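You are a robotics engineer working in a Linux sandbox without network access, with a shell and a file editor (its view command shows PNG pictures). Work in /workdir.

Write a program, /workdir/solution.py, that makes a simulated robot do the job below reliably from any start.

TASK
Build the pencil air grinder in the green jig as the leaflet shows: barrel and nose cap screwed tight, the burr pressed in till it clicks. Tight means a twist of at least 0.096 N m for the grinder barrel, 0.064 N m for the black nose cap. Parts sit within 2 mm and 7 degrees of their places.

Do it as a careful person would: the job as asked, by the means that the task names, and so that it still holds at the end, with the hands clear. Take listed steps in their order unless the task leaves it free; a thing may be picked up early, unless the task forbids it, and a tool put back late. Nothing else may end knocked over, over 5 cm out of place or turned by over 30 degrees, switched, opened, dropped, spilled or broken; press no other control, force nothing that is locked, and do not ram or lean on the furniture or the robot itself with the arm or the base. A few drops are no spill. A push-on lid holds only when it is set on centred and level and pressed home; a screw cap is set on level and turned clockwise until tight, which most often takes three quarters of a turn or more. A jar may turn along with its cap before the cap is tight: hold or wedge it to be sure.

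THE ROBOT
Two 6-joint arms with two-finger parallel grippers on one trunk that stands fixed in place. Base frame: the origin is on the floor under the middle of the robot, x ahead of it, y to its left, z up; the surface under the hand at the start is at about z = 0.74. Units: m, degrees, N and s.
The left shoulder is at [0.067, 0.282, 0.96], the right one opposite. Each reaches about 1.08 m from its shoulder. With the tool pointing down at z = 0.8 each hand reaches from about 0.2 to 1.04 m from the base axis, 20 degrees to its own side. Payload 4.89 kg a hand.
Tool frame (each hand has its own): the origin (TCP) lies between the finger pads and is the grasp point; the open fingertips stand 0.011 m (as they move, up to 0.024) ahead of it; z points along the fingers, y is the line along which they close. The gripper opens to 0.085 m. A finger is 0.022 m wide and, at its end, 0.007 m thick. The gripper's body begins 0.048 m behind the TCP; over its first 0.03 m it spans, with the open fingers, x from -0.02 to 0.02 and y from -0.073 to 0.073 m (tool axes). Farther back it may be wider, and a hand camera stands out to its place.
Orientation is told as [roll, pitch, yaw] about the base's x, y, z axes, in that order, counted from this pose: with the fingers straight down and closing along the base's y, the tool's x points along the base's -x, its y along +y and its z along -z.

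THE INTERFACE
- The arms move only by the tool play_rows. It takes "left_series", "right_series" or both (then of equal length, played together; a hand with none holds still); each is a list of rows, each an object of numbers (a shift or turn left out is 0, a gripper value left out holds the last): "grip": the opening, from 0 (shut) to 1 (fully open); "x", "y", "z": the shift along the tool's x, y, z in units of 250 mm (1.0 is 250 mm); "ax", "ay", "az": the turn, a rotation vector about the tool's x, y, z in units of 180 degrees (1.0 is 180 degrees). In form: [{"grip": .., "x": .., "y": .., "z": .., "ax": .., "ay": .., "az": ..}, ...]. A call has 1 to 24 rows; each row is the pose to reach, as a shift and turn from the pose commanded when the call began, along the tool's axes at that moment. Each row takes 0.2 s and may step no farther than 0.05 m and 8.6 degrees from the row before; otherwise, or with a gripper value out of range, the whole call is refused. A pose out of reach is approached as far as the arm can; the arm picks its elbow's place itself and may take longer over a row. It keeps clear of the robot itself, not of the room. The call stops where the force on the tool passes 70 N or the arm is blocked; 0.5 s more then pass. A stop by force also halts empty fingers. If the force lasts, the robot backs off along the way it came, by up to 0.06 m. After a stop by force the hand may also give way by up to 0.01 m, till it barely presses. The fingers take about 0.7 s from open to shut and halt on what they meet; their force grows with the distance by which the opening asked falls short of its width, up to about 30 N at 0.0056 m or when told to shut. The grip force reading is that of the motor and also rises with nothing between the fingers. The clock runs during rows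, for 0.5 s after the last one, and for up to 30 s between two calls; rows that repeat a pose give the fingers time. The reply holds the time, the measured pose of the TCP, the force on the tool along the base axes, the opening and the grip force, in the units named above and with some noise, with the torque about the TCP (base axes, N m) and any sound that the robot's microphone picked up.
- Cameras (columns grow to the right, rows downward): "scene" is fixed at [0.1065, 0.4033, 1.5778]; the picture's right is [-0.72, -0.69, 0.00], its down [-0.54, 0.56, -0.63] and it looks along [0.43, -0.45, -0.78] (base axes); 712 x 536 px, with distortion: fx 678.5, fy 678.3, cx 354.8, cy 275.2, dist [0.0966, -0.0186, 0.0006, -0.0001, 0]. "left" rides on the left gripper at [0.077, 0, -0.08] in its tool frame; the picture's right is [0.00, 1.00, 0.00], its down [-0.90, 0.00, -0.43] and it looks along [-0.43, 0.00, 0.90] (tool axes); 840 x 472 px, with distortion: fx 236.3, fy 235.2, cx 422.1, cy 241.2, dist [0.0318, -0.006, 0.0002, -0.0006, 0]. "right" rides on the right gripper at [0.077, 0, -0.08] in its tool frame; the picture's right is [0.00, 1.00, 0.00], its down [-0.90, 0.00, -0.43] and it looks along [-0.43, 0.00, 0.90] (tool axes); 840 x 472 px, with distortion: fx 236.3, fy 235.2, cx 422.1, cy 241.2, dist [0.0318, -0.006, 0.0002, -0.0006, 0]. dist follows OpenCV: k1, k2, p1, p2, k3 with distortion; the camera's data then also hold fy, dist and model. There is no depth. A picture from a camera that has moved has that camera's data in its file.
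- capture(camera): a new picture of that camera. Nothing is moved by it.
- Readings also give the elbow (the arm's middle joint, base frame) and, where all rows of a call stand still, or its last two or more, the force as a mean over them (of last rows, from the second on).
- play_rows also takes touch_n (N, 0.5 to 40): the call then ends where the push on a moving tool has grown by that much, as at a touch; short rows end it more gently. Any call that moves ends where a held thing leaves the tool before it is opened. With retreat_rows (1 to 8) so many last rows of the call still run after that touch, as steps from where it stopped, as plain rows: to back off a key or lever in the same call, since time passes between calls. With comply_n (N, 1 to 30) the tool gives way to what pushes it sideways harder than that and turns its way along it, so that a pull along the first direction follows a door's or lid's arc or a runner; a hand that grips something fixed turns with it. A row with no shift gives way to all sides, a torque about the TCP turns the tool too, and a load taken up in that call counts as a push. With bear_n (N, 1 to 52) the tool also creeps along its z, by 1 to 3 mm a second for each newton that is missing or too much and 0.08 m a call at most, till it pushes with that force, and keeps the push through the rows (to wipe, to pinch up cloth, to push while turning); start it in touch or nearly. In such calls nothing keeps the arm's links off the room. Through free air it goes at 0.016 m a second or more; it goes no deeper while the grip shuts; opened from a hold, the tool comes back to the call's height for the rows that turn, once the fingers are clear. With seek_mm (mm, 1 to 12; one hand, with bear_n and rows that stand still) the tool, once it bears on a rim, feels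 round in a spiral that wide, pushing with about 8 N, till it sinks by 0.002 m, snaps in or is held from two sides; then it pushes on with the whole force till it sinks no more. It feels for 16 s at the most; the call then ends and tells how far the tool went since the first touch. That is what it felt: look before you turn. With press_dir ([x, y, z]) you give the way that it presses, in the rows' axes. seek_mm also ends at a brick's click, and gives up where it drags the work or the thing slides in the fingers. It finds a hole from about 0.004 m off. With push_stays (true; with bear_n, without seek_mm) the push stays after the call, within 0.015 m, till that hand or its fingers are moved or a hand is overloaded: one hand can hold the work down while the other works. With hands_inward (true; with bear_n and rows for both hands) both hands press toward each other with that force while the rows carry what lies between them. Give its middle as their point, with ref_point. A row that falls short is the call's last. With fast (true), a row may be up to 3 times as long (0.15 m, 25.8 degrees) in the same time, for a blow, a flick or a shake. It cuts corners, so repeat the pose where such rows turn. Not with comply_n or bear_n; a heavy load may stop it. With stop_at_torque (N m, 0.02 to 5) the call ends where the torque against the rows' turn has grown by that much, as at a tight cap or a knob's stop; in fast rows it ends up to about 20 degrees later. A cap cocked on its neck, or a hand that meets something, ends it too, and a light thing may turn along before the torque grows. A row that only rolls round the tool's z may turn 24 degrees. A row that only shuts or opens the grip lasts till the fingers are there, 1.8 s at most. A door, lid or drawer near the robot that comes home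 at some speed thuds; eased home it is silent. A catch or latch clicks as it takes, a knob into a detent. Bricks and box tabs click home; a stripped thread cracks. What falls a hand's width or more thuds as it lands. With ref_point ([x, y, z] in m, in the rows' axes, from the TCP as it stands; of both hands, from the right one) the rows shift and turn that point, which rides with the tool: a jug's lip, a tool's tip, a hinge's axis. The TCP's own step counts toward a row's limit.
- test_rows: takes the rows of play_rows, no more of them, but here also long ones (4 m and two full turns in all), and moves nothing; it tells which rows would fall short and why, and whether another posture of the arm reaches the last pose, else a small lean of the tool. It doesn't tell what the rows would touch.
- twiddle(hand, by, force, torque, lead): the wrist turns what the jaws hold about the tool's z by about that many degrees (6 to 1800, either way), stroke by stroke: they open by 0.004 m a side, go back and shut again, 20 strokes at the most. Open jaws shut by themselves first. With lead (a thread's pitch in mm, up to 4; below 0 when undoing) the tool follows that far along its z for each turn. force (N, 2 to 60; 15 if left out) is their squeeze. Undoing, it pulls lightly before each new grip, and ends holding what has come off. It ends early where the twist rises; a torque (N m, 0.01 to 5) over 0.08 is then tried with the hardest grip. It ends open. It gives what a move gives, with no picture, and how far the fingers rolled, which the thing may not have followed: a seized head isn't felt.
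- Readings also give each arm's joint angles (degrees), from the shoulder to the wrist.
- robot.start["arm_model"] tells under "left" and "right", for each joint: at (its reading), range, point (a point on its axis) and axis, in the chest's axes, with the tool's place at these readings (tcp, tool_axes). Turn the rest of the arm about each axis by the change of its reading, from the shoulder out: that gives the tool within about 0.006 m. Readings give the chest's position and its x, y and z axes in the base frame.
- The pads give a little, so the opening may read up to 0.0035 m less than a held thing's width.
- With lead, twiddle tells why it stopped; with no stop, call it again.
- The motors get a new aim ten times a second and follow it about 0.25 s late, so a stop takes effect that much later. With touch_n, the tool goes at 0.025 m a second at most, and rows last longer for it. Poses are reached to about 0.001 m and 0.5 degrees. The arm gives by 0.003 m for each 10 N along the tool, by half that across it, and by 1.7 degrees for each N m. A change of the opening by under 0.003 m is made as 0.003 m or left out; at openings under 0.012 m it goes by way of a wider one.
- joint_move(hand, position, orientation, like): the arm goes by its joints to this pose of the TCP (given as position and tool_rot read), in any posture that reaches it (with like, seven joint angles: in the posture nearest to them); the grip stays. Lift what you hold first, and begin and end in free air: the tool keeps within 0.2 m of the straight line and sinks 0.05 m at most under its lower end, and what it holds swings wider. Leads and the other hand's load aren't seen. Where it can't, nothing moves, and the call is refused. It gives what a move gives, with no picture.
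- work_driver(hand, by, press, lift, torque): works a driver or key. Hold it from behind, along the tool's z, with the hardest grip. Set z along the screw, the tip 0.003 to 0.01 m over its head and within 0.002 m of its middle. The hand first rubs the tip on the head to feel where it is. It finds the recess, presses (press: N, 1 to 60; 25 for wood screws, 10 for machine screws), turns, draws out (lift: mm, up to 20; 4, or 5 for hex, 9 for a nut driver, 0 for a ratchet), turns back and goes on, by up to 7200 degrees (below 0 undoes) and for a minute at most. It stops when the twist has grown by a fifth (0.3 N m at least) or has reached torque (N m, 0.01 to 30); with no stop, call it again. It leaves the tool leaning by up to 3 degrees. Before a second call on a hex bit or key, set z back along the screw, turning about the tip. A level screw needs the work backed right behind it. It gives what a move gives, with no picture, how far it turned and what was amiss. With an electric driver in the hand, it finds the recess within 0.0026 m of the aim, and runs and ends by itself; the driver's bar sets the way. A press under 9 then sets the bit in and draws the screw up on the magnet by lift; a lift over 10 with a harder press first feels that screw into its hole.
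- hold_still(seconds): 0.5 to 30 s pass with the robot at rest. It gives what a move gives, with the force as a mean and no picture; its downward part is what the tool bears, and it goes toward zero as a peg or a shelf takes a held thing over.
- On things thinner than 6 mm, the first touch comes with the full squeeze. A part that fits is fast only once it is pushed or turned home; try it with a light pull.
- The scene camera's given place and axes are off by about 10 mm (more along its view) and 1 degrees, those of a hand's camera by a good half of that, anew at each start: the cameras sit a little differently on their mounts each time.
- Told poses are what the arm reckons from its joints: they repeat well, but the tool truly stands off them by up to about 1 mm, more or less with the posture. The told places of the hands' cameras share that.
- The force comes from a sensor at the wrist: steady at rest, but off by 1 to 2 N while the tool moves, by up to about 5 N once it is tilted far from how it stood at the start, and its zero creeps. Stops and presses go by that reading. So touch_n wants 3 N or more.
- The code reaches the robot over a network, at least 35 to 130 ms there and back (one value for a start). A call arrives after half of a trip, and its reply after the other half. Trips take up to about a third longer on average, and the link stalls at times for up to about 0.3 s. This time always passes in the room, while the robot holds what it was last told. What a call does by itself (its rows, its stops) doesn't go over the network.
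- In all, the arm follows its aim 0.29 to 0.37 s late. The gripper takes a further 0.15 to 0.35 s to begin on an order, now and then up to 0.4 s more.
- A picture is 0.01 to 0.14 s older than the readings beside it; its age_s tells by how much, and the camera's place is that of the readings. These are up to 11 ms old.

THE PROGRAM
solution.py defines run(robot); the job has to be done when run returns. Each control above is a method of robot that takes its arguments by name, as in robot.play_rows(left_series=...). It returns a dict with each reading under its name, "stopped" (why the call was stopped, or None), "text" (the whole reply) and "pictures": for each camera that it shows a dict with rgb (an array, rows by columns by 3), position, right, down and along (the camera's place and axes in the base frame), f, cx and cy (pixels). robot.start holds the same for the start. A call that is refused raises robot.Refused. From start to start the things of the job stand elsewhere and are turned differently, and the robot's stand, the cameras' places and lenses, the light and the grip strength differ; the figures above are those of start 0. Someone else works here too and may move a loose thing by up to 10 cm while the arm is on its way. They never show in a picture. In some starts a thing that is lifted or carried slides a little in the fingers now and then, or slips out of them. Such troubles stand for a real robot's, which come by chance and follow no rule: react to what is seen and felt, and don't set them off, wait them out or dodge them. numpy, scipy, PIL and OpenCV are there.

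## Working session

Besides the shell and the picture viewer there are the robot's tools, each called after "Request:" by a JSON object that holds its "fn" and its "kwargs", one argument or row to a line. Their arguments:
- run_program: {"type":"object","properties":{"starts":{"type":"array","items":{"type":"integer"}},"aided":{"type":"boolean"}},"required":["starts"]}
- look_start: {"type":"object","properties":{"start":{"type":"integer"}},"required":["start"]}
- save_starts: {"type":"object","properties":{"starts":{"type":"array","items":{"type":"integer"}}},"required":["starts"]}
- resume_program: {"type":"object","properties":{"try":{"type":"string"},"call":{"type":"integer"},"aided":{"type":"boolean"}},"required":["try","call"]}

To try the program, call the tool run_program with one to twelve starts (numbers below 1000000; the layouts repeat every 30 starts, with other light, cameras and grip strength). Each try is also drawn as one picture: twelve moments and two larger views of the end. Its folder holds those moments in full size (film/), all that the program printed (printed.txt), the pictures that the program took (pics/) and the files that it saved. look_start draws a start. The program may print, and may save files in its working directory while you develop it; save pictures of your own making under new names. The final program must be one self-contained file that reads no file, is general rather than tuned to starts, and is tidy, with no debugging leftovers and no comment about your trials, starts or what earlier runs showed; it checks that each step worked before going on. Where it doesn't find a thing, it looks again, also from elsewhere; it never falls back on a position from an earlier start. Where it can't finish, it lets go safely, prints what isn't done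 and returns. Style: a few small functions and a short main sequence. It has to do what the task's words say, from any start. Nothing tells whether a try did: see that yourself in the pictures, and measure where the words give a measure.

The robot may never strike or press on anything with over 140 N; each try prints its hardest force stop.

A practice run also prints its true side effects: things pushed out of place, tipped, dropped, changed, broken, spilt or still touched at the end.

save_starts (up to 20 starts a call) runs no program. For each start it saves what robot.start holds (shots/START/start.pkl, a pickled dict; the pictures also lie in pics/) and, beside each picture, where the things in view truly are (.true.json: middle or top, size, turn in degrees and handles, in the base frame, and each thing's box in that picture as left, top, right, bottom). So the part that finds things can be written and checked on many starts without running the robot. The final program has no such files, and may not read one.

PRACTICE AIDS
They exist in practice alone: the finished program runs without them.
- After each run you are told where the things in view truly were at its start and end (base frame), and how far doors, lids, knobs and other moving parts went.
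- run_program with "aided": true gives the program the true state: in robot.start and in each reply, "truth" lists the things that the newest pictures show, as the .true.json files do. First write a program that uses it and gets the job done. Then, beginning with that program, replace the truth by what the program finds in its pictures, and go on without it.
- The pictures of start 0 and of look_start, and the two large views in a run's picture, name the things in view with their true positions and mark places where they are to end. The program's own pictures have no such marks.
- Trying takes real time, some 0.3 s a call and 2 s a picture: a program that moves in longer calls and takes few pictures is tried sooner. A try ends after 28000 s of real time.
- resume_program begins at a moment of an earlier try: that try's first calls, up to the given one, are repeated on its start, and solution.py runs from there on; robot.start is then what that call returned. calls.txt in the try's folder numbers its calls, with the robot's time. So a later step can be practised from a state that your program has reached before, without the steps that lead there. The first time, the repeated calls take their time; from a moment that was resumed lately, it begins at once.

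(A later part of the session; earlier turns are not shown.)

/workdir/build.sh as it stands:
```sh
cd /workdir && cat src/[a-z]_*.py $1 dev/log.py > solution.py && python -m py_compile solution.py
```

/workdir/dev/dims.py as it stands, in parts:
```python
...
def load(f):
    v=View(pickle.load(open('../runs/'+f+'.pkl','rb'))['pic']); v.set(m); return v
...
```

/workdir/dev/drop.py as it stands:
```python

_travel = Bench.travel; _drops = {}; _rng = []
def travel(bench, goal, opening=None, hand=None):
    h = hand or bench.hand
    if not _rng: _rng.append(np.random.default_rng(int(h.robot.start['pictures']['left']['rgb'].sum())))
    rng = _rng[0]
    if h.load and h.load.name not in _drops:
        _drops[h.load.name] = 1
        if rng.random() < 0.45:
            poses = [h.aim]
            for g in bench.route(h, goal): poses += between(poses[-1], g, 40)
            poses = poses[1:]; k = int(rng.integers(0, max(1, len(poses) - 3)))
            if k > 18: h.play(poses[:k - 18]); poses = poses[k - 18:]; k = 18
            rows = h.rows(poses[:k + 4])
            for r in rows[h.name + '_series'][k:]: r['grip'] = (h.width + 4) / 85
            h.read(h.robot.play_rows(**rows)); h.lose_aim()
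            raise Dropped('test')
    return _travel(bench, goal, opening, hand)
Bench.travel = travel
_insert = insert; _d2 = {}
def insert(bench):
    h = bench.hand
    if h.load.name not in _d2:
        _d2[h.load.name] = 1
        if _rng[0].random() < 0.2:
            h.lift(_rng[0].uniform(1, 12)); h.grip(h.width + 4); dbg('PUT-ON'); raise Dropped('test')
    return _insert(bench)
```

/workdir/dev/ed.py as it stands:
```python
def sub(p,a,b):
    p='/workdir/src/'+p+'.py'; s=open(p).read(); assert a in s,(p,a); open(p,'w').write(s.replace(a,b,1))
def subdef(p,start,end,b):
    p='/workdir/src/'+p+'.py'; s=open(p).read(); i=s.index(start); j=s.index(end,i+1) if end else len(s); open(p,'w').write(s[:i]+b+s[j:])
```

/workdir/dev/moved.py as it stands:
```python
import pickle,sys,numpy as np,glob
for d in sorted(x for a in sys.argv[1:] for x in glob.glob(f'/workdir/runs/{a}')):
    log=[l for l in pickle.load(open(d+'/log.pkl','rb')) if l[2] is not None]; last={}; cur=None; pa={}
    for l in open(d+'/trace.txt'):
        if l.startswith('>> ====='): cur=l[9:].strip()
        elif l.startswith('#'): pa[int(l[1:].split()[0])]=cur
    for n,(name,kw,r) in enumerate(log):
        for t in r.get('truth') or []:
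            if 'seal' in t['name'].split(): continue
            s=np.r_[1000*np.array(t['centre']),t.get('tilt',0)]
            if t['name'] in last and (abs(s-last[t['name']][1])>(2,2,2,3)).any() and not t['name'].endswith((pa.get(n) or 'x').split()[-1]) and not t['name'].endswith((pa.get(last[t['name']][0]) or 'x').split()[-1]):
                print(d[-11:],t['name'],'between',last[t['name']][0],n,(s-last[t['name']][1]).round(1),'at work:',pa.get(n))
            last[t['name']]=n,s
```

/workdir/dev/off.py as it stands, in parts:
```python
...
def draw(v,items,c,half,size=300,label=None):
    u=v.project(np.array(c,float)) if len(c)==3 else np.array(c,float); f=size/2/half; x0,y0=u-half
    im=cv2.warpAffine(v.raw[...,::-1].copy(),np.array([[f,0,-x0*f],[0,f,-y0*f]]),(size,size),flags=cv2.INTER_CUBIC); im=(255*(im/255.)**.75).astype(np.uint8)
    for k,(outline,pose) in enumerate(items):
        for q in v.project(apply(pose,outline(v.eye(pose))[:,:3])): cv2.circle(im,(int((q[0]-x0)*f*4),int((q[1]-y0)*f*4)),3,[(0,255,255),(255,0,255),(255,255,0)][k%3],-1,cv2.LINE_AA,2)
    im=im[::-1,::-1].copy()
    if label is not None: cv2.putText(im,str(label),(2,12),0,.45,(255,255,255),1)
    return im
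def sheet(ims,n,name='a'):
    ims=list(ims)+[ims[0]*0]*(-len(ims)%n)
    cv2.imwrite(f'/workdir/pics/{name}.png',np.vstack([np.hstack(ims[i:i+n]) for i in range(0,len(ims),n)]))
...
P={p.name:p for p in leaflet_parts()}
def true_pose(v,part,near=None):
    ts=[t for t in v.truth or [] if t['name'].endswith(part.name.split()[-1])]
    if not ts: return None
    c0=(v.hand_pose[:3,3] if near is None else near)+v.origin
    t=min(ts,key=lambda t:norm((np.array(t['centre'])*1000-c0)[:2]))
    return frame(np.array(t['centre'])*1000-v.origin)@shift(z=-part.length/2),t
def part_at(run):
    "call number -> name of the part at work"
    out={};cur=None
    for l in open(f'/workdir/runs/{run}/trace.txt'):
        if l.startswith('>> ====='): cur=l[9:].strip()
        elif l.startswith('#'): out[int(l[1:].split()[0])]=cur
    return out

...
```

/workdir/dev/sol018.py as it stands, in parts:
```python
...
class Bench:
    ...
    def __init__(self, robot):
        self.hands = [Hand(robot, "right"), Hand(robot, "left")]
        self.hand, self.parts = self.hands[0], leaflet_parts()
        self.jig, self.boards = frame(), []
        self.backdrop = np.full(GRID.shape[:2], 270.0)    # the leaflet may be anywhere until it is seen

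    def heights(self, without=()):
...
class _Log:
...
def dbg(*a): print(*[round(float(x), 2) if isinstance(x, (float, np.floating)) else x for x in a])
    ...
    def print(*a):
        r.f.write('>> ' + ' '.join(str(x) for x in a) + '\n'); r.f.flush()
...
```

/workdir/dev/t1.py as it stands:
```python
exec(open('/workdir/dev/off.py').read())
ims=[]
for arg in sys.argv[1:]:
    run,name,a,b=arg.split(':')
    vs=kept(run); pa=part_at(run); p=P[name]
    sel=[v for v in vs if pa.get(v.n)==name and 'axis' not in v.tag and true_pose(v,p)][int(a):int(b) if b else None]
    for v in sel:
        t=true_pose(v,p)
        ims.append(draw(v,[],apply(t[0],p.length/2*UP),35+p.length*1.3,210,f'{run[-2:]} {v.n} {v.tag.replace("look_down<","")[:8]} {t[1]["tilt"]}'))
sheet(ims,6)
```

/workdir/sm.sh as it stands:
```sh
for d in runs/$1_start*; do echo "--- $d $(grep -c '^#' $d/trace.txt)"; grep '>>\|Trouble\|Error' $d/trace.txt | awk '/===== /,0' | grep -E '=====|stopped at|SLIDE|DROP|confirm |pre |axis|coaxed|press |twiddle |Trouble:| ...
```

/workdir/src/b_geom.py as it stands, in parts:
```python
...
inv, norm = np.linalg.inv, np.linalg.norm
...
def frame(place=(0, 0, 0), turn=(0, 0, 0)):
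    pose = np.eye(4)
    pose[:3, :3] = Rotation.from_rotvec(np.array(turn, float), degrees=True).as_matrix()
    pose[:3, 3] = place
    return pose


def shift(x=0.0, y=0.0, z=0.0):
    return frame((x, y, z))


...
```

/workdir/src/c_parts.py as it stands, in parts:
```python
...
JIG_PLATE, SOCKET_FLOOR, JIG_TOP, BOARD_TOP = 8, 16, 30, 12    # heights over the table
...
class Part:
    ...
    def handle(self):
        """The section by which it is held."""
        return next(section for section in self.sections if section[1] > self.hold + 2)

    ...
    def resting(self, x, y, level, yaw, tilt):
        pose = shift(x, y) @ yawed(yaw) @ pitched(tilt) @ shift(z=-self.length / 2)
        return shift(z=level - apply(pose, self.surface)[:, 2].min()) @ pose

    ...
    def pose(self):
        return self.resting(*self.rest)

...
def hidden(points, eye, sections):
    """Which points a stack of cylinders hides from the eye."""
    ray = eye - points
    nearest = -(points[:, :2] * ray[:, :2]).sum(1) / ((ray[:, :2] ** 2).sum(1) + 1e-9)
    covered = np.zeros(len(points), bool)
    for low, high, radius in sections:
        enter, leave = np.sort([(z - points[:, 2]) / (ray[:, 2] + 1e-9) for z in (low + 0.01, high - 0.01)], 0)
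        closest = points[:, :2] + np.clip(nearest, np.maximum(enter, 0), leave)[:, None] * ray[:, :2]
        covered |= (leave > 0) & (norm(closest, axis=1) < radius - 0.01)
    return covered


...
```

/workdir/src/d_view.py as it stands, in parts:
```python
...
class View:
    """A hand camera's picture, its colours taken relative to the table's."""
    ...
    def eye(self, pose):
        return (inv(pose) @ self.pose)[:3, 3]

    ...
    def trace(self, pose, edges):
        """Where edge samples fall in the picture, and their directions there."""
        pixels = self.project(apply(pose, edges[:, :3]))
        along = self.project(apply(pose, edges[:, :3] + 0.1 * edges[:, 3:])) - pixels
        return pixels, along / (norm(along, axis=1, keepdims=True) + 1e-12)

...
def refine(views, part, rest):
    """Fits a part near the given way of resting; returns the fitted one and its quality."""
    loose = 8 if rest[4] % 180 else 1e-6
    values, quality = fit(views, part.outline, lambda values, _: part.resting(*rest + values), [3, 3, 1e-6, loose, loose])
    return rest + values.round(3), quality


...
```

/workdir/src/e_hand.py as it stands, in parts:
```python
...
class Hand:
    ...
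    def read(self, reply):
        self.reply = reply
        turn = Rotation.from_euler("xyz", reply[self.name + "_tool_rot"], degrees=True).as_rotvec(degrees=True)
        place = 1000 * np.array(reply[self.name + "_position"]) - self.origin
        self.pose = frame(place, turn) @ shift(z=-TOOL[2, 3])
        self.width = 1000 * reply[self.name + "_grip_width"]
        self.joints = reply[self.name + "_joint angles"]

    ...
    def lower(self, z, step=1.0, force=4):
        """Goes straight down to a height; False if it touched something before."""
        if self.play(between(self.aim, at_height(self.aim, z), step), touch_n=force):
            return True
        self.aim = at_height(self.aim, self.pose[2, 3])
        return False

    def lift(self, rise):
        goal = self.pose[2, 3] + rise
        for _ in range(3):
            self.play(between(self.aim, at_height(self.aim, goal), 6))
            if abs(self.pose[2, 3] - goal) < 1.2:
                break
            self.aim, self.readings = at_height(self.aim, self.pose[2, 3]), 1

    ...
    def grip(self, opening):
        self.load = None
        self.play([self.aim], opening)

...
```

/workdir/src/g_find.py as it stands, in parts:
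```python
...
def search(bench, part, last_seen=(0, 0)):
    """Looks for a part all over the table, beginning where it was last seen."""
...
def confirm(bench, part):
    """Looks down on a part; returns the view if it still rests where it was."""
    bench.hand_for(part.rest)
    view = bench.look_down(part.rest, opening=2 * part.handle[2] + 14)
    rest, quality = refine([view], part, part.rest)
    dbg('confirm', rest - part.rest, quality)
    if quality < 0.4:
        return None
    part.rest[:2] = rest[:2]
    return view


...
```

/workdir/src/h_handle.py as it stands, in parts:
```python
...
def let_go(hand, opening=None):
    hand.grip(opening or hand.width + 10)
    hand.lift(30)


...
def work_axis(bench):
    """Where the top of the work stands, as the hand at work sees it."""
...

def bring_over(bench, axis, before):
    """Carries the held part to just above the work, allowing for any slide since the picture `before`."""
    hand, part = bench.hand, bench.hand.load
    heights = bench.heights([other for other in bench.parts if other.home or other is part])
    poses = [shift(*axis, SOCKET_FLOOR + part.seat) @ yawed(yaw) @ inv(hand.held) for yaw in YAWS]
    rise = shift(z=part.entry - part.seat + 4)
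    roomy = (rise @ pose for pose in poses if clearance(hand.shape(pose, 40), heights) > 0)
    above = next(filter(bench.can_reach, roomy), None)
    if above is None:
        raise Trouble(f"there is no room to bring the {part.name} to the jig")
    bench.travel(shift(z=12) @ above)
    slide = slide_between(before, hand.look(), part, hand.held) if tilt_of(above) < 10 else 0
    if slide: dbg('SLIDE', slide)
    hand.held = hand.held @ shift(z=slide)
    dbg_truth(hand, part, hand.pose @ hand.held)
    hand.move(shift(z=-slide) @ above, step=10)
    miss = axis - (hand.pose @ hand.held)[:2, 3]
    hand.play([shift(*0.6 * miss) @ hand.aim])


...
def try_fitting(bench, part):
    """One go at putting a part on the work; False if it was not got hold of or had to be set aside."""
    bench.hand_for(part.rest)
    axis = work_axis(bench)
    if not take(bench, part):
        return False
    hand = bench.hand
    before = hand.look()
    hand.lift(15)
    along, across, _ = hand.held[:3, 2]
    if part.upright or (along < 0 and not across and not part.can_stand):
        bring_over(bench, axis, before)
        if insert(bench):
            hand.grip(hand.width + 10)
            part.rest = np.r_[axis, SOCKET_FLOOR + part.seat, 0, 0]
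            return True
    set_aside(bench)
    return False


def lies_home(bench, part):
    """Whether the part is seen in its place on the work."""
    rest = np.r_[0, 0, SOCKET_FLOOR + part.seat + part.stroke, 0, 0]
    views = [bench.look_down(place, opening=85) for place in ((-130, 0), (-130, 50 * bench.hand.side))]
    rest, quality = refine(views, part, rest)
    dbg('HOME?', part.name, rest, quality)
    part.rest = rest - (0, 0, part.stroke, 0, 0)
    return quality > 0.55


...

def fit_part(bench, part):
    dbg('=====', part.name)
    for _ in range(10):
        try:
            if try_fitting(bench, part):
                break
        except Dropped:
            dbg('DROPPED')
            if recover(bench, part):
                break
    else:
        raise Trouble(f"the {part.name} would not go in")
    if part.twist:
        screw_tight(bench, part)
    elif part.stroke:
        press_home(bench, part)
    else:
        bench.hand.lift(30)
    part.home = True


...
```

Request:
{"fn": "run_program", "kwargs": {
  "starts": [71,74,75,66],
  "aided": true
}}

```text
start 71: the program ran to its end; ended at 948 s after 447 calls; force stops 0; side effects: none; picture: runs/019_start71/film.png
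truly, at the start (base frame, m): inlet stem middle [0.679, 0.114, 0.772], turned 106.0 degrees; green seal middle [0.7, 0.275, 0.763], turned -60.0 degrees; ribbed throttle sleeve middle [0.78, 0.258, 0.771], turned -60.0 degrees; green seal middle [0.756, 0.18, 0.763], turned -60.0 degrees; red end plate middle [0.873, -0.005, 0.747], turned 10.0 degrees; vaned rotor middle [0.807, 0.21, 0.793], turned -60.0 degrees; brass liner middle [0.752, 0.306, 0.775], turned -60.0 degrees; blue-sealed bearing middle [0.66, -0.121, 0.765], turned -124.0 degrees; white silencer middle [0.71, -0.154, 0.768], turned -124.0 degrees; grinder barrel middle [0.649, -0.246, 0.797], turned -124.0 degrees; black nose cap middle [0.599, -0.212, 0.769], turned -124.0 degrees; golden burr middle [0.63, -0.167, 0.772], turned -124.0 degrees; right parts board middle [0.655, -0.183, 0.752], turned -124.0 degrees; left parts board middle [0.754, 0.243, 0.752], turned -60.0 degrees
truly, at the end (base frame, m): inlet stem middle [0.748, 0.025, 0.788], turned 146.0 degrees; green seal middle [0.748, 0.025, 0.787], turned -54.0 degrees; ribbed throttle sleeve middle [0.748, 0.025, 0.799], turned -55.0 degrees; green seal middle [0.748, 0.025, 0.811], turned -63.0 degrees; red end plate middle [0.748, 0.025, 0.822], turned 8.0 degrees; vaned rotor middle [0.748, 0.025, 0.861], turned -63.0 degrees; brass liner middle [0.748, 0.025, 0.843], turned -63.0 degrees; blue-sealed bearing middle [0.748, 0.025, 0.861], turned -126.0 degrees; white silencer middle [0.748, 0.025, 0.872], turned -126.0 degrees; grinder barrel middle [0.748, 0.025, 0.85], turned -127.0 degrees; black nose cap middle [0.748, 0.025, 0.889], turned -123.0 degrees; golden burr middle [0.748, 0.025, 0.909], turned -123.0 degrees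; right parts board middle [0.655, -0.183, 0.752], turned -124.0 degrees
real 1342 cpu 27

start 74: the program ran to its end; ended at 1137 s after 561 calls; force stops 0; side effects: none; picture: runs/019_start74/film.png
truly, at the start (base frame, m): inlet stem middle [0.744, -0.121, 0.75], turned 72.0 degrees; green seal middle [0.568, 0.224, 0.763], turned -88.0 degrees; ribbed throttle sleeve middle [0.63, 0.171, 0.771], turned -88.0 degrees; green seal middle [0.572, 0.114, 0.763], turned -88.0 degrees; red end plate middle [0.703, 0.041, 0.747], turned -122.0 degrees; vaned rotor middle [0.632, 0.116, 0.793], turned -88.0 degrees; brass liner middle [0.628, 0.226, 0.775], turned -88.0 degrees; blue-sealed bearing middle [0.628, -0.164, 0.765], turned -76.0 degrees; white silencer middle [0.686, -0.15, 0.768], turned -76.0 degrees; grinder barrel middle [0.713, -0.256, 0.797], turned -76.0 degrees; black nose cap middle [0.655, -0.271, 0.769], turned -76.0 degrees; golden burr middle [0.641, -0.218, 0.772], turned -76.0 degrees; right parts board middle [0.67, -0.21, 0.752], turned -76.0 degrees; left parts board middle [0.6, 0.17, 0.752], turned -88.0 degrees
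truly, at the end (base frame, m): inlet stem middle [0.698, -0.025, 0.788], turned 148.0 degrees; green seal middle [0.698, -0.025, 0.787], turned -93.0 degrees; ribbed throttle sleeve middle [0.698, -0.024, 0.799], turned -54.0 degrees; green seal middle [0.698, -0.024, 0.811], turned -87.0 degrees; red end plate middle [0.698, -0.025, 0.822], turned 91.0 degrees; vaned rotor middle [0.698, -0.025, 0.861], turned -21.0 degrees; brass liner middle [0.698, -0.025, 0.843], turned -94.0 degrees; blue-sealed bearing middle [0.698, -0.025, 0.861], turned -82.0 degrees; white silencer middle [0.698, -0.025, 0.872], turned -82.0 degrees; grinder barrel middle [0.698, -0.025, 0.85], turned -82.0 degrees; black nose cap middle [0.698, -0.025, 0.889], turned -73.0 degrees; golden burr middle [0.698, -0.025, 0.909], turned -76.0 degrees; left parts board middle [0.6, 0.17, 0.752], turned -88.0 degrees; right parts board middle [0.67, -0.21, 0.752], turned -76.0 degrees
real 1527 cpu 45

start 75: the program ran to its end; ended at 984 s after 484 calls; force stops 0; side effects: none; picture: runs/019_start75/film.png
truly, at the start (base frame, m): inlet stem middle [0.747, 0.128, 0.754], turned -91.0 degrees; green seal middle [0.679, 0.283, 0.763], turned -82.0 degrees; ribbed throttle sleeve middle [0.746, 0.237, 0.771], turned -82.0 degrees; green seal middle [0.694, 0.174, 0.763], turned -82.0 degrees; red end plate middle [0.812, 0.343, 0.747], turned 137.0 degrees; vaned rotor middle [0.754, 0.182, 0.793], turned -82.0 degrees; brass liner middle [0.739, 0.291, 0.775], turned -82.0 degrees; blue-sealed bearing middle [0.701, -0.124, 0.765], turned -101.0 degrees; white silencer middle [0.76, -0.136, 0.768], turned -101.0 degrees; grinder barrel middle [0.739, -0.244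, 0.797], turned -101.0 degrees; black nose cap middle [0.68, -0.232, 0.769], turned -101.0 degrees; golden burr middle [0.691, -0.178, 0.772], turned -101.0 degrees; right parts board middle [0.72, -0.184, 0.752], turned -101.0 degrees; left parts board middle [0.716, 0.233, 0.752], turned -82.0 degrees
truly, at the end (base frame, m): inlet stem middle [0.748, 0.025, 0.788], turned 89.0 degrees; green seal middle [0.748, 0.025, 0.787], turned -78.0 degrees; ribbed throttle sleeve middle [0.748, 0.025, 0.799], turned -49.0 degrees; green seal middle [0.748, 0.025, 0.811], turned -79.0 degrees; red end plate middle [0.748, 0.025, 0.822], turned 139.0 degrees; vaned rotor middle [0.748, 0.025, 0.861], turned -82.0 degrees; brass liner middle [0.748, 0.025, 0.843], turned -82.0 degrees; blue-sealed bearing middle [0.748, 0.025, 0.861], turned -102.0 degrees; white silencer middle [0.748, 0.025, 0.872], turned -102.0 degrees; grinder barrel middle [0.748, 0.025, 0.85], turned -104.0 degrees; black nose cap middle [0.748, 0.025, 0.889], turned -100.0 degrees; golden burr middle [0.748, 0.025, 0.909], turned -101.0 degrees; left parts board middle [0.716, 0.233, 0.752], turned -82.0 degrees
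real 1360 cpu 35

start 66: the program ran to its end; ended at 1005 s after 480 calls; force stops 0; side effects: none; picture: runs/019_start66/film.png
truly, at the start (base frame, m): inlet stem middle [0.615, -0.165, 0.75], turned 80.0 degrees; green seal middle [0.492, 0.282, 0.763], turned -114.0 degrees; ribbed throttle sleeve middle [0.524, 0.208, 0.771], turned -114.0 degrees; green seal middle [0.447, 0.182, 0.763], turned -114.0 degrees; red end plate middle [0.66, 0.296, 0.747], turned 172.0 degrees; vaned rotor middle [0.502, 0.157, 0.793], turned -114.0 degrees; brass liner middle [0.546, 0.258, 0.775], turned -114.0 degrees; blue-sealed bearing middle [0.472, -0.129, 0.765], turned -94.0 degrees; white silencer middle [0.532, -0.133, 0.768], turned -94.0 degrees; grinder barrel middle [0.525, -0.243, 0.797], turned -94.0 degrees; black nose cap middle [0.465, -0.239, 0.769], turned -94.0 degrees; golden burr middle [0.469, -0.184, 0.772], turned -94.0 degrees; right parts board middle [0.499, -0.186, 0.752], turned -94.0 degrees; leaflet middle [0.752, -0.071, 0.873], turned -90.0 degrees; left parts board middle [0.497, 0.22, 0.752], turned -114.0 degrees
truly, at the end (base frame, m): inlet stem middle [0.548, 0.025, 0.788], turned -153.0 degrees; green seal middle [0.548, 0.025, 0.787], turned -119.0 degrees; ribbed throttle sleeve middle [0.548, 0.025, 0.799], turned -135.0 degrees; green seal middle [0.548, 0.025, 0.811], turned -109.0 degrees; red end plate middle [0.548, 0.025, 0.822], turned 165.0 degrees; vaned rotor middle [0.548, 0.025, 0.861], turned -123.0 degrees; brass liner middle [0.548, 0.025, 0.843], turned -120.0 degrees; blue-sealed bearing middle [0.548, 0.025, 0.861], turned -101.0 degrees; white silencer middle [0.548,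 0.025, 0.872], turned -123.0 degrees; grinder barrel middle [0.548, 0.025, 0.85], turned -104.0 degrees; black nose cap middle [0.548, 0.025, 0.889], turned -92.0 degrees; golden burr middle [0.548, 0.025, 0.909], turned -95.0 degrees; left parts board middle [0.497, 0.22, 0.752], turned -114.0 degrees; right parts board middle [0.499, -0.186, 0.752], turned -94.0 degrees
real 1392 cpu 35
```

```bash
cd /workdir; sh sm.sh 019; python dev/moved.py '019_*'
```

```text
--- runs/019_start66 480
 | inlet: PUT R PUT R @0.0 H0.57 H0.54 | first: @28.9 H0.49 H0.37 | thrott: @32.8 H0.68 H0.43 | second: @58.2 ~55.5 @53.0 H0.55 H0.28 | red: @58.6 H0.91 H0.18 | rotor: @66.5 H0.71 H0.25 | brass: @73.0 H0.56 H0.31 | bearin: @101.6 H0.56 H0.26 | silenc: @109.4 H0.6 H0.26 | barrel: @61.5 H0.62 T1020.0 T1439.0 H0.28 | nose: @127.5 H0.38 T1020.0 T1071.0 H0.09 | burr: @135.0 H0.37 P0.8 P-0.5
--- runs/019_start71 447
 | inlet: @12.3 ~12.4 ~12.1 ~9.5 @-0.0 H0.57 H0.57 | first: @57.9 ~46.7 @29.3 H0.47 H0.33 | thrott: @58.0 ~49.6 @32.8 H0.7 H0.46 | second: @52.8 H0.43 H0.21 | red: @58.4 H0.92 H0.11 | rotor: @67.3 H0.61 H0.36 | brass: @73.0 H0.63 H0.28 | bearin: @101.4 H0.61 H0.26 | silenc: @109.4 H0.53 H0.3 | barrel: @61.4 H0.74 T1030.0 T1463.0 H0.22 | nose: @127.8 H0.48 T1030.0 T1104.0 H0.13 | burr: @134.0 H0.29 P0.8 P-0.3
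--- runs/019_start74 561
 | inlet: PUT R PUT R @12.4 ~7.9 @0.2 H0.56 H0.45 | first: @29.0 H0.54 H0.34 | thrott: @58.2 ~50.5 @33.1 H0.72 H0.45 | second: @57.5 ~52.6 @52.5 H0.54 H0.17 | red: PUT R PUT R @58.7 H0.6 H0.11 | rotor: c0.38 c0.42 DROPPED R @73.0 @67.3 H0.51 H0.27 | brass: c0.34 @72.9 H0.57 H0.28 | bearin: @101.5 H0.54 H0.22 | silenc: @109.5 H0.59 H0.16 | barrel: @61.5 H0.73 T1030.0 T1445.0 H0.24 | nose: @127.7 H0.51 T1030.0 T1070.0 H0.09 | burr: @134.6 H0.37 P0.7 P-0.2
--- runs/019_start75 484
 | inlet: PUT R PUT R @0.0 H0.55 H0.44 | first: @28.8 H0.53 H0.34 | thrott: @32.7 H0.67 H0.46 | second: @53.0 H0.56 H0.22 | red: @58.2 H0.92 H0.08 | rotor: @66.9 H0.67 H0.36 | brass: @73.1 H0.6 H0.26 | bearin: @101.2 H0.62 H0.22 | silenc: @109.4 H0.48 H0.18 | barrel: SLIDE-2.1 @61.3 H0.66 T1030.0 T1450.0 H0.18 | nose: @127.3 H0.43 T1030.0 T1069.0 H0.0 | burr: @134.2 H0.34 P0.8 P-0.5
019_start74 red end plate between 342 343 [-1. -1.  1. 10.] at work: rotor
019_start74 red end plate between 344 345 [  0.   0.  -1. -10.] at work: rotor
```

```bash
cd /workdir && for r in 019_start74 018_start51 016_start36; do grep -h -A9 '===== \(rotor\|brass\|barrel\)' runs/$r/trace.txt | grep '=====\|confirm' | tr '\n' ' '; echo; done
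python - <<'E'
import glob,re,collections,numpy as np
D=collections.defaultdict(list)
for f in sorted(glob.glob('/workdir/runs/01[6-9]_*/trace.txt')):
    cur=None
    for l in open(f):
        if l.startswith('>> ====='): cur=l[9:].strip(); first=1; fa=1
        if l.startswith('>> confirm') and first: D[cur].append(float(l.split()[-1])); first=0
        if l.startswith('>> axis') and fa: D['axis before '+cur].append(float(l.split()[-1])); fa=0
for k,v in sorted(D.items()): print(k,np.sort(v)[:6],np.median(v))
E
python dev/t1.py 019_start74:rotor:0:4 "019_start74:brass liner:0:4" 018_start51:barrel:0:4
```

```text
>> ===== rotor >> confirm [-0.94  0.42  0.    0.    0.  ] 0.38 >> ===== brass liner >> confirm [-0.46 -0.2   0.    0.    0.  ] 0.34 >> ===== barrel >> confirm [-0.67 -0.01  0.    0.    0.  ] 1.0 
>> ===== rotor >> confirm [ 0.35 -1.1   0.    0.    0.  ] 0.59 >> ===== brass liner >> confirm [ 0.41 -1.47  0.    0.    0.  ] 0.97 >> ===== barrel >> confirm [ 0.43 -0.2   0.    0.    0.  ] 0.37 
>> ===== rotor >> confirm [ 0.47 -0.27  0.    0.    0.  ] 0.41 >> ===== brass liner >> confirm [ 0.59 -0.38  0.    0.    0.  ] 1.0 >> ===== barrel >> confirm [-0.3  -1.01  0.    0.    0.  ] 0.92 
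axis before barrel [0.59 0.59 0.66 0.69 0.69 0.72] 0.74
axis before bearing [0.62 0.74 0.75 0.77 0.79 0.82] 0.87
axis before brass liner [0.62 0.64 0.69 0.69 0.69 0.69] 0.79
axis before burr [0.69 0.85 0.9  0.92 0.92 0.92] 0.97
axis before first seal [0.62 0.64 0.64 0.65 0.66 0.67] 0.74
axis before nose cap [0.56 0.58 0.59 0.61 0.62 0.64] 0.715
axis before red end plate [0.6  0.61 0.66 0.67 0.67 0.67] 0.71
axis before rotor [0.96 0.98 1.   1.   1.   1.  ] 1.0
axis before second seal [0.61 0.62 0.62 0.64 0.66 0.66] 0.69
axis before silencer [0.77 0.77 0.79 0.79 0.82 0.84] 0.87
axis before throttle sleeve [0.55 0.55 0.59 0.6  0.61 0.62] 0.66
barrel [0.37 0.74 0.77 0.85 0.9  0.92] 0.97
bearing [1. 1. 1. 1. 1. 1.] 1.0
brass liner [0.13 0.34 0.92 0.94 0.97 0.97] 1.0
burr [0.9  0.9  0.93 0.93 0.97 1.  ] 1.0
first seal [0.95 1.   1.   1.   1.   1.  ] 1.0
inlet stem [0.52 0.57 0.58 0.59 0.6  0.6 ] 0.67
nose cap [0.69 0.71 0.75 0.77 0.8  0.83] 0.895
red end plate [0.76 0.79 0.83 0.93 0.95 0.95] 1.0
rotor [0.19 0.32 0.38 0.41 0.5  0.5 ] 0.56
second seal [1. 1. 1. 1. 1. 1.] 1.0
silencer [1. 1. 1. 1. 1. 1.] 1.0
throttle sleeve [0.69 0.79 0.8  0.81 0.81 0.81] 0.93bash:  6110 Killed                     python dev/t1.py 019_start74:rotor:0:4 "019_start74:brass liner:0:4" 018_start51:barrel:0:4
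```

View /workdir/pics/a.png

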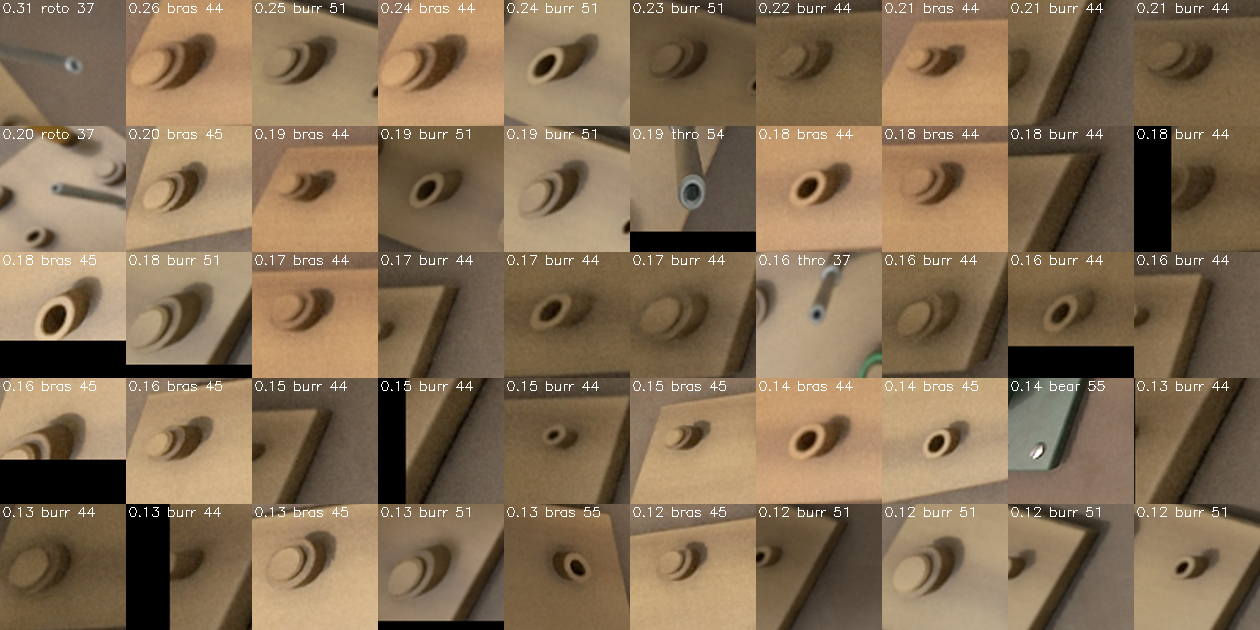

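```bash
cd /workdir && cat > dev/getconf.py <<'E'
exec(open('/workdir/dev/off.py').read())
run=sys.argv[1]; d=f'/workdir/runs/{run}/'; log=[l for l in pickle.load(open(d+'log.pkl','rb')) if l[2] is not None]; pa=part_at(run); out=[]; seen=set()
K=pickle.load(open(d+'keep.pkl','rb'))
for i,(tag,name,n,hp,mount,origin,*more) in enumerate(K):
    if 'confirm' in tag and pa[n] not in seen:
        seen.add(pa[n]); r=log[n][2]
        if pa[n] in('rotor','brass liner','barrel','nose cap','throttle sleeve'): out.append((run,pa[n],(r['pictures'][name],hp,mount),origin,r['truth']))
pickle.dump(out,open(f'/workdir/data/conf/{run}.pkl','wb'))
E
mkdir -p data/conf; for r in $(ls runs | grep '^01[6-9]_'); do python dev/getconf.py $r; done
cat > dev/t6.py <<'E'
exec(open('/workdir/dev/off.py').read())
from collections import defaultdict
rng=np.random.default_rng(0); D=defaultdict(list); ims=[]
for f in sorted(glob.glob('/workdir/data/conf/*')):
  for run,name,args,origin,truth in pickle.load(open(f,'rb')):
    v=View(*args); v.raw=args[0]['rgb']; v.origin,v.truth=origin,truth; p=P[name]; tp,t=true_pose(v,p)
    r0=np.r_[v.pose[:2,3],p.post[1][2],0,0]
    a,qa=refine([v],p,r0)
    b,qb=max((refine([v],p,r0+(x,y,0,0,0)) for x,y in product((-1.5,0,1.5),repeat=2)),key=lambda r:r[1])
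    c,qc=refine([v],p,b)
    D[name].append((qa,qb,norm(a[:2]-tp[:2,3]),norm(b[:2]-tp[:2,3]),norm(r0[:2]-tp[:2,3]),t['tilt']))
    if qa<.52: ims.append(draw(v,[(p.outline,p.resting(*a)),(p.outline,p.resting(*b))],r0[:3],30,210,f'{run[-2:]} {qa:.2f} {qb:.2f}'))
for k,v in D.items(): v=np.array(v); print(k); print(v[np.argsort(v[:,0])][:5]); print(np.median(v,0))
sheet(ims,6)
E
python dev/t6.py
```

```text
throttle sleeve
[[0.41 0.93 2.72 0.22 1.74 0.  ]
 [0.41 0.86 2.44 0.42 2.37 0.  ]
 [0.69 0.71 0.34 0.34 0.4  0.  ]
 [0.76 0.79 0.88 0.86 1.03 0.  ]
 [0.8  0.81 0.23 0.23 0.63 0.  ]]
[0.93 0.93 0.5  0.44 1.13 0.  ]
rotor
[[ 0.2   0.44  8.23  2.9   7.   12.  ]
 [ 0.32  0.38  6.75  5.51  6.07 12.  ]
 [ 0.41  0.41  0.39  0.38  0.69  0.  ]
 [ 0.45  0.52  0.09  0.08  0.67  0.  ]
 [ 0.48  0.5   0.32  0.31  1.72  0.  ]]
[0.56 0.58 0.44 0.52 1.51 0.  ]
brass liner
[[ 0.13  0.22 15.4  15.42 17.55  0.  ]
 [ 0.37  1.    2.11  0.13  2.83  0.  ]
 [ 0.92  0.92  0.86  0.85  2.06  0.  ]
 [ 0.94  0.94  0.57  0.57  2.16  0.  ]
 [ 0.97  0.97  0.76  0.76  1.34  0.  ]]
[1.   1.   0.66 0.57 1.36 0.  ]
barrel
[[0.29 1.   2.61 0.8  2.52 0.  ]
 [0.36 0.92 1.64 0.54 2.01 0.  ]
 [0.74 0.74 0.73 0.73 0.56 0.  ]
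 [0.77 0.77 0.75 0.75 0.91 0.  ]
 [0.85 0.85 0.29 0.29 1.03 0.  ]]
[0.97 0.97 0.75 0.73 1.2  0.  ]
nose cap
[[0.69 0.69 0.49 0.5  0.91 0.  ]
 [0.71 0.71 0.16 0.16 0.75 0.  ]
 [0.75 0.77 0.23 0.24 0.64 0.  ]
 [0.77 0.77 0.17 0.18 1.55 0.  ]
 [0.8  0.82 0.57 0.57 1.55 0.  ]]
[0.89 0.89 0.48 0.48 1.29 0.  ]
```

View /workdir/pics/a.png

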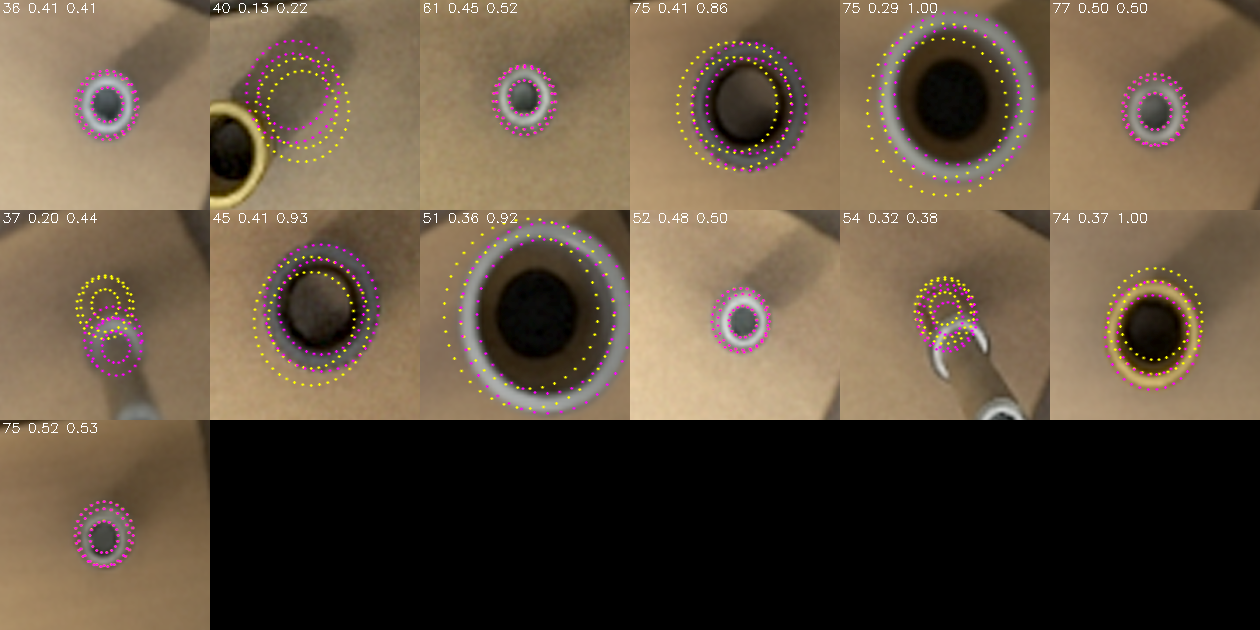

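```bash
cd /workdir && python - <<'E'
exec(open('/workdir/dev/ed.py').read())
sub('c_parts','''        closest = points[:, :2] + np.clip(nearest, np.maximum(enter, 0), leave)[:, None] * ray[:, :2]
        covered |= (leave > 0) & (norm(closest, axis=1) < radius - 0.01)
''','''        way = np.clip(nearest, np.maximum(enter, 0), leave)[:, None] * ray
        covered |= (leave > 0) & (norm((points + way)[:, :2], axis=1) < radius - 0.01 + 0.02 * norm(way, axis=1))
''')
sub('c_parts','"""Which points a stack of cylinders hides from the eye."""','"""Which points a stack of cylinders hides, or all but hides, from the eye."""')
sub('g_find','''    rest, quality = refine([view], part, part.rest)
    dbg('confirm\'''','''    fits = [refine([view], part, part.rest + (x, y, 0, 0, 0)) for x, y in product((0, -2, 2), repeat=2)]
    rest, quality = max(fits, key=lambda result: result[1])
    dbg('confirm\'''')
sub('g_find','''    if quality < 0.4:
        return None''','''    if quality < (0.55 if part.post else 0.4):
        return None''')
subdef('h_handle','def lies_home(','def fit_part(','''def sits_home(bench, part):
    """Feels whether the part sits in its place on the work."""
    hand, top = bench.hand, SOCKET_FLOOR + part.seat + part.stroke + part.length
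    above = shift(*bench.axis, max(top, SOCKET_FLOOR + part.entry) + 20)
    bench.travel(above, 2 * part.bores[0] + 1.5 if part.bores[0] else 2 * part.bores[1])
    hand.lower(top - 3, 2, 3)
    dbg('HOME? []', hand.pose[2, 3] - top)
    felt = abs(hand.pose[2, 3] - top) < 2
    hand.lift(5)
    hand.grip(2 * part.handle[2] + 10)
    return felt


def recover(bench, part):
    """Looks for a part that has slipped out; True if it has fallen into its place."""
    place = bench.hand.pose[:2, 3]
    let_go(bench.hand, 30)
    if norm(place) < 10 and sits_home(bench, part):
        return True
    search(bench, part, place)
    return False


''')
sub('h_handle','''    above = shift(*bench.axis, max(top, SOCKET_FLOOR + part.entry) + 20)
''','''    above = shift(*bench.axis, SOCKET_FLOOR + part.entry + part.length + 5)
''')
sub('h_handle','''            part.rest = np.r_[axis, SOCKET_FLOOR + part.seat, 0, 0]
''','')
sub('h_handle','''    if part.twist:
        screw''','''    part.rest = np.r_[bench.axis, SOCKET_FLOOR + part.seat, 0, 0]
    if part.twist:
        screw''')
sub('h_handle','    axis = work_axis(bench)','    bench.axis = work_axis(bench)')
sub('h_handle','bring_over(bench, axis, before)','bring_over(bench, before)')
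sub('h_handle','bring_over(bench, axis, before)','bring_over(bench, before)')
sub('h_handle','[shift(*axis, SOCKET_FLOOR + part.seat)','[shift(*bench.axis, SOCKET_FLOOR + part.seat)')
sub('h_handle','miss = axis - ','miss = bench.axis - ')
sub('f_bench','''        self.jig, self.boards = frame(), []
''','''        self.jig, self.boards = frame(), []
        self.axis = np.zeros(2)    # where the top of the work stands
''')
E
python dev/t6.py | head -14; sh build.sh dev/drop.py
```

```text
throttle sleeve
[[0.41 0.93 2.72 0.22 1.74 0.  ]
 [0.41 0.86 2.44 0.42 2.37 0.  ]
 [0.69 0.71 0.34 0.34 0.4  0.  ]
 [0.76 0.79 0.88 0.86 1.03 0.  ]
 [0.8  0.81 0.23 0.23 0.63 0.  ]]
[0.93 0.93 0.5  0.44 1.13 0.  ]
rotor
[[ 0.3   0.3   8.09  8.09  7.   12.  ]
 [ 0.5   0.87  0.7   0.29  1.75  0.  ]
 [ 0.53  0.9   0.68  0.65  2.22  0.  ]
 [ 0.55  0.6   0.3   0.29  2.09  0.  ]
 [ 0.55  0.55  6.76  6.76  6.07 12.  ]]
[0.72 0.79 0.45 0.45 1.51 0.  ]
```

```bash
cd /workdir && sed -i 's/v\[np.argsort(v\[:,0\])\]\[:5\]/np.sort(v[:,1])[:9]/' dev/t6.py && python dev/t6.py | grep -A1 '^[a-z]'; python - <<'E'
import glob,re,collections,numpy as np
D=collections.defaultdict(list)
for f in sorted(glob.glob('/workdir/runs/01[6-9]_*/trace.txt')):
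    cur=None
    for l in open(f):
        if l.startswith('>> ====='): cur=l[9:].strip(); first=1
        if l.startswith('>> pre '): D[cur+(' first' if first else ' later')].append(float(l.split()[-1])); first=0
for k,v in sorted(D.items()): print(k,np.sort(v)[:6],np.median(v))
E
```

```text
throttle sleeve
[0.71 0.79 0.81 0.81 0.81 0.82 0.84 0.86 0.88]
--
rotor
[0.3  0.55 0.6  0.6  0.67 0.69 0.72 0.74 0.74]
--
brass liner
[0.22 0.92 0.94 0.97 0.97 0.98 0.98 1.   1.  ]
--
barrel
[0.74 0.77 0.85 0.9  0.92 0.92 0.94 0.97 0.97]
--
nose cap
[0.69 0.71 0.77 0.77 0.82 0.83 0.83 0.85 0.88]
barrel first [0.67 0.71 0.72 0.76 0.78 0.78] 0.82
barrel later [0.64 0.71 0.72 0.75 0.8  0.84] 0.75
bearing first [0.72 0.73 0.74 0.76 0.76 0.77] 0.84
bearing later [0.55 0.61 0.61 0.63 0.63 0.86] 0.62
brass liner first [0.81 0.82 0.83 0.84 0.85 0.86] 0.88
brass liner later [0.49 0.56 0.84 0.84 0.84 0.89] 0.84
burr first [0.54 0.57 0.58 0.63 0.65 0.65] 0.67
burr later [0.53 0.63 0.7  0.7  0.75 0.8 ] 0.8
first seal first [0.75 0.75 0.77 0.77 0.77 0.81] 0.83
first seal later [0.33 0.42 0.64 0.72 0.73 0.8 ] 0.8
inlet stem first [0.3  0.39 0.57 0.58 0.59 0.59] 0.66
inlet stem later [0.29 0.34 0.43 0.52 0.52 0.53] 0.63
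nose cap first [0.74 0.74 0.75 0.76 0.77 0.78] 0.8
nose cap later [0.57 0.74 0.77 0.77 0.82] 0.77
red end plate first [0.53 0.64 0.75 0.79 0.82 0.83] 0.9
red end plate later [0.13 0.55 0.57 0.58 0.59 0.62] 0.84
rotor first [0.53 0.55 0.59 0.6  0.64 0.68] 0.71
rotor later [0.38 0.42 0.52 0.62 0.65 0.68] 0.635
second seal first [0.78 0.78 0.81 0.82 0.82 0.82] 0.84
second seal later [0.59 0.71 0.78 0.78 0.8  0.83] 0.79
silencer first [0.88 0.9  0.9  0.91 0.91 0.91] 0.93
silencer later [0.85 0.88 0.89 0.9 ] 0.885
throttle sleeve first [0.69 0.77 0.78 0.78 0.79 0.8 ] 0.85
throttle sleeve later [0.28 0.48 0.54 0.57 0.58 0.63] 0.765
```

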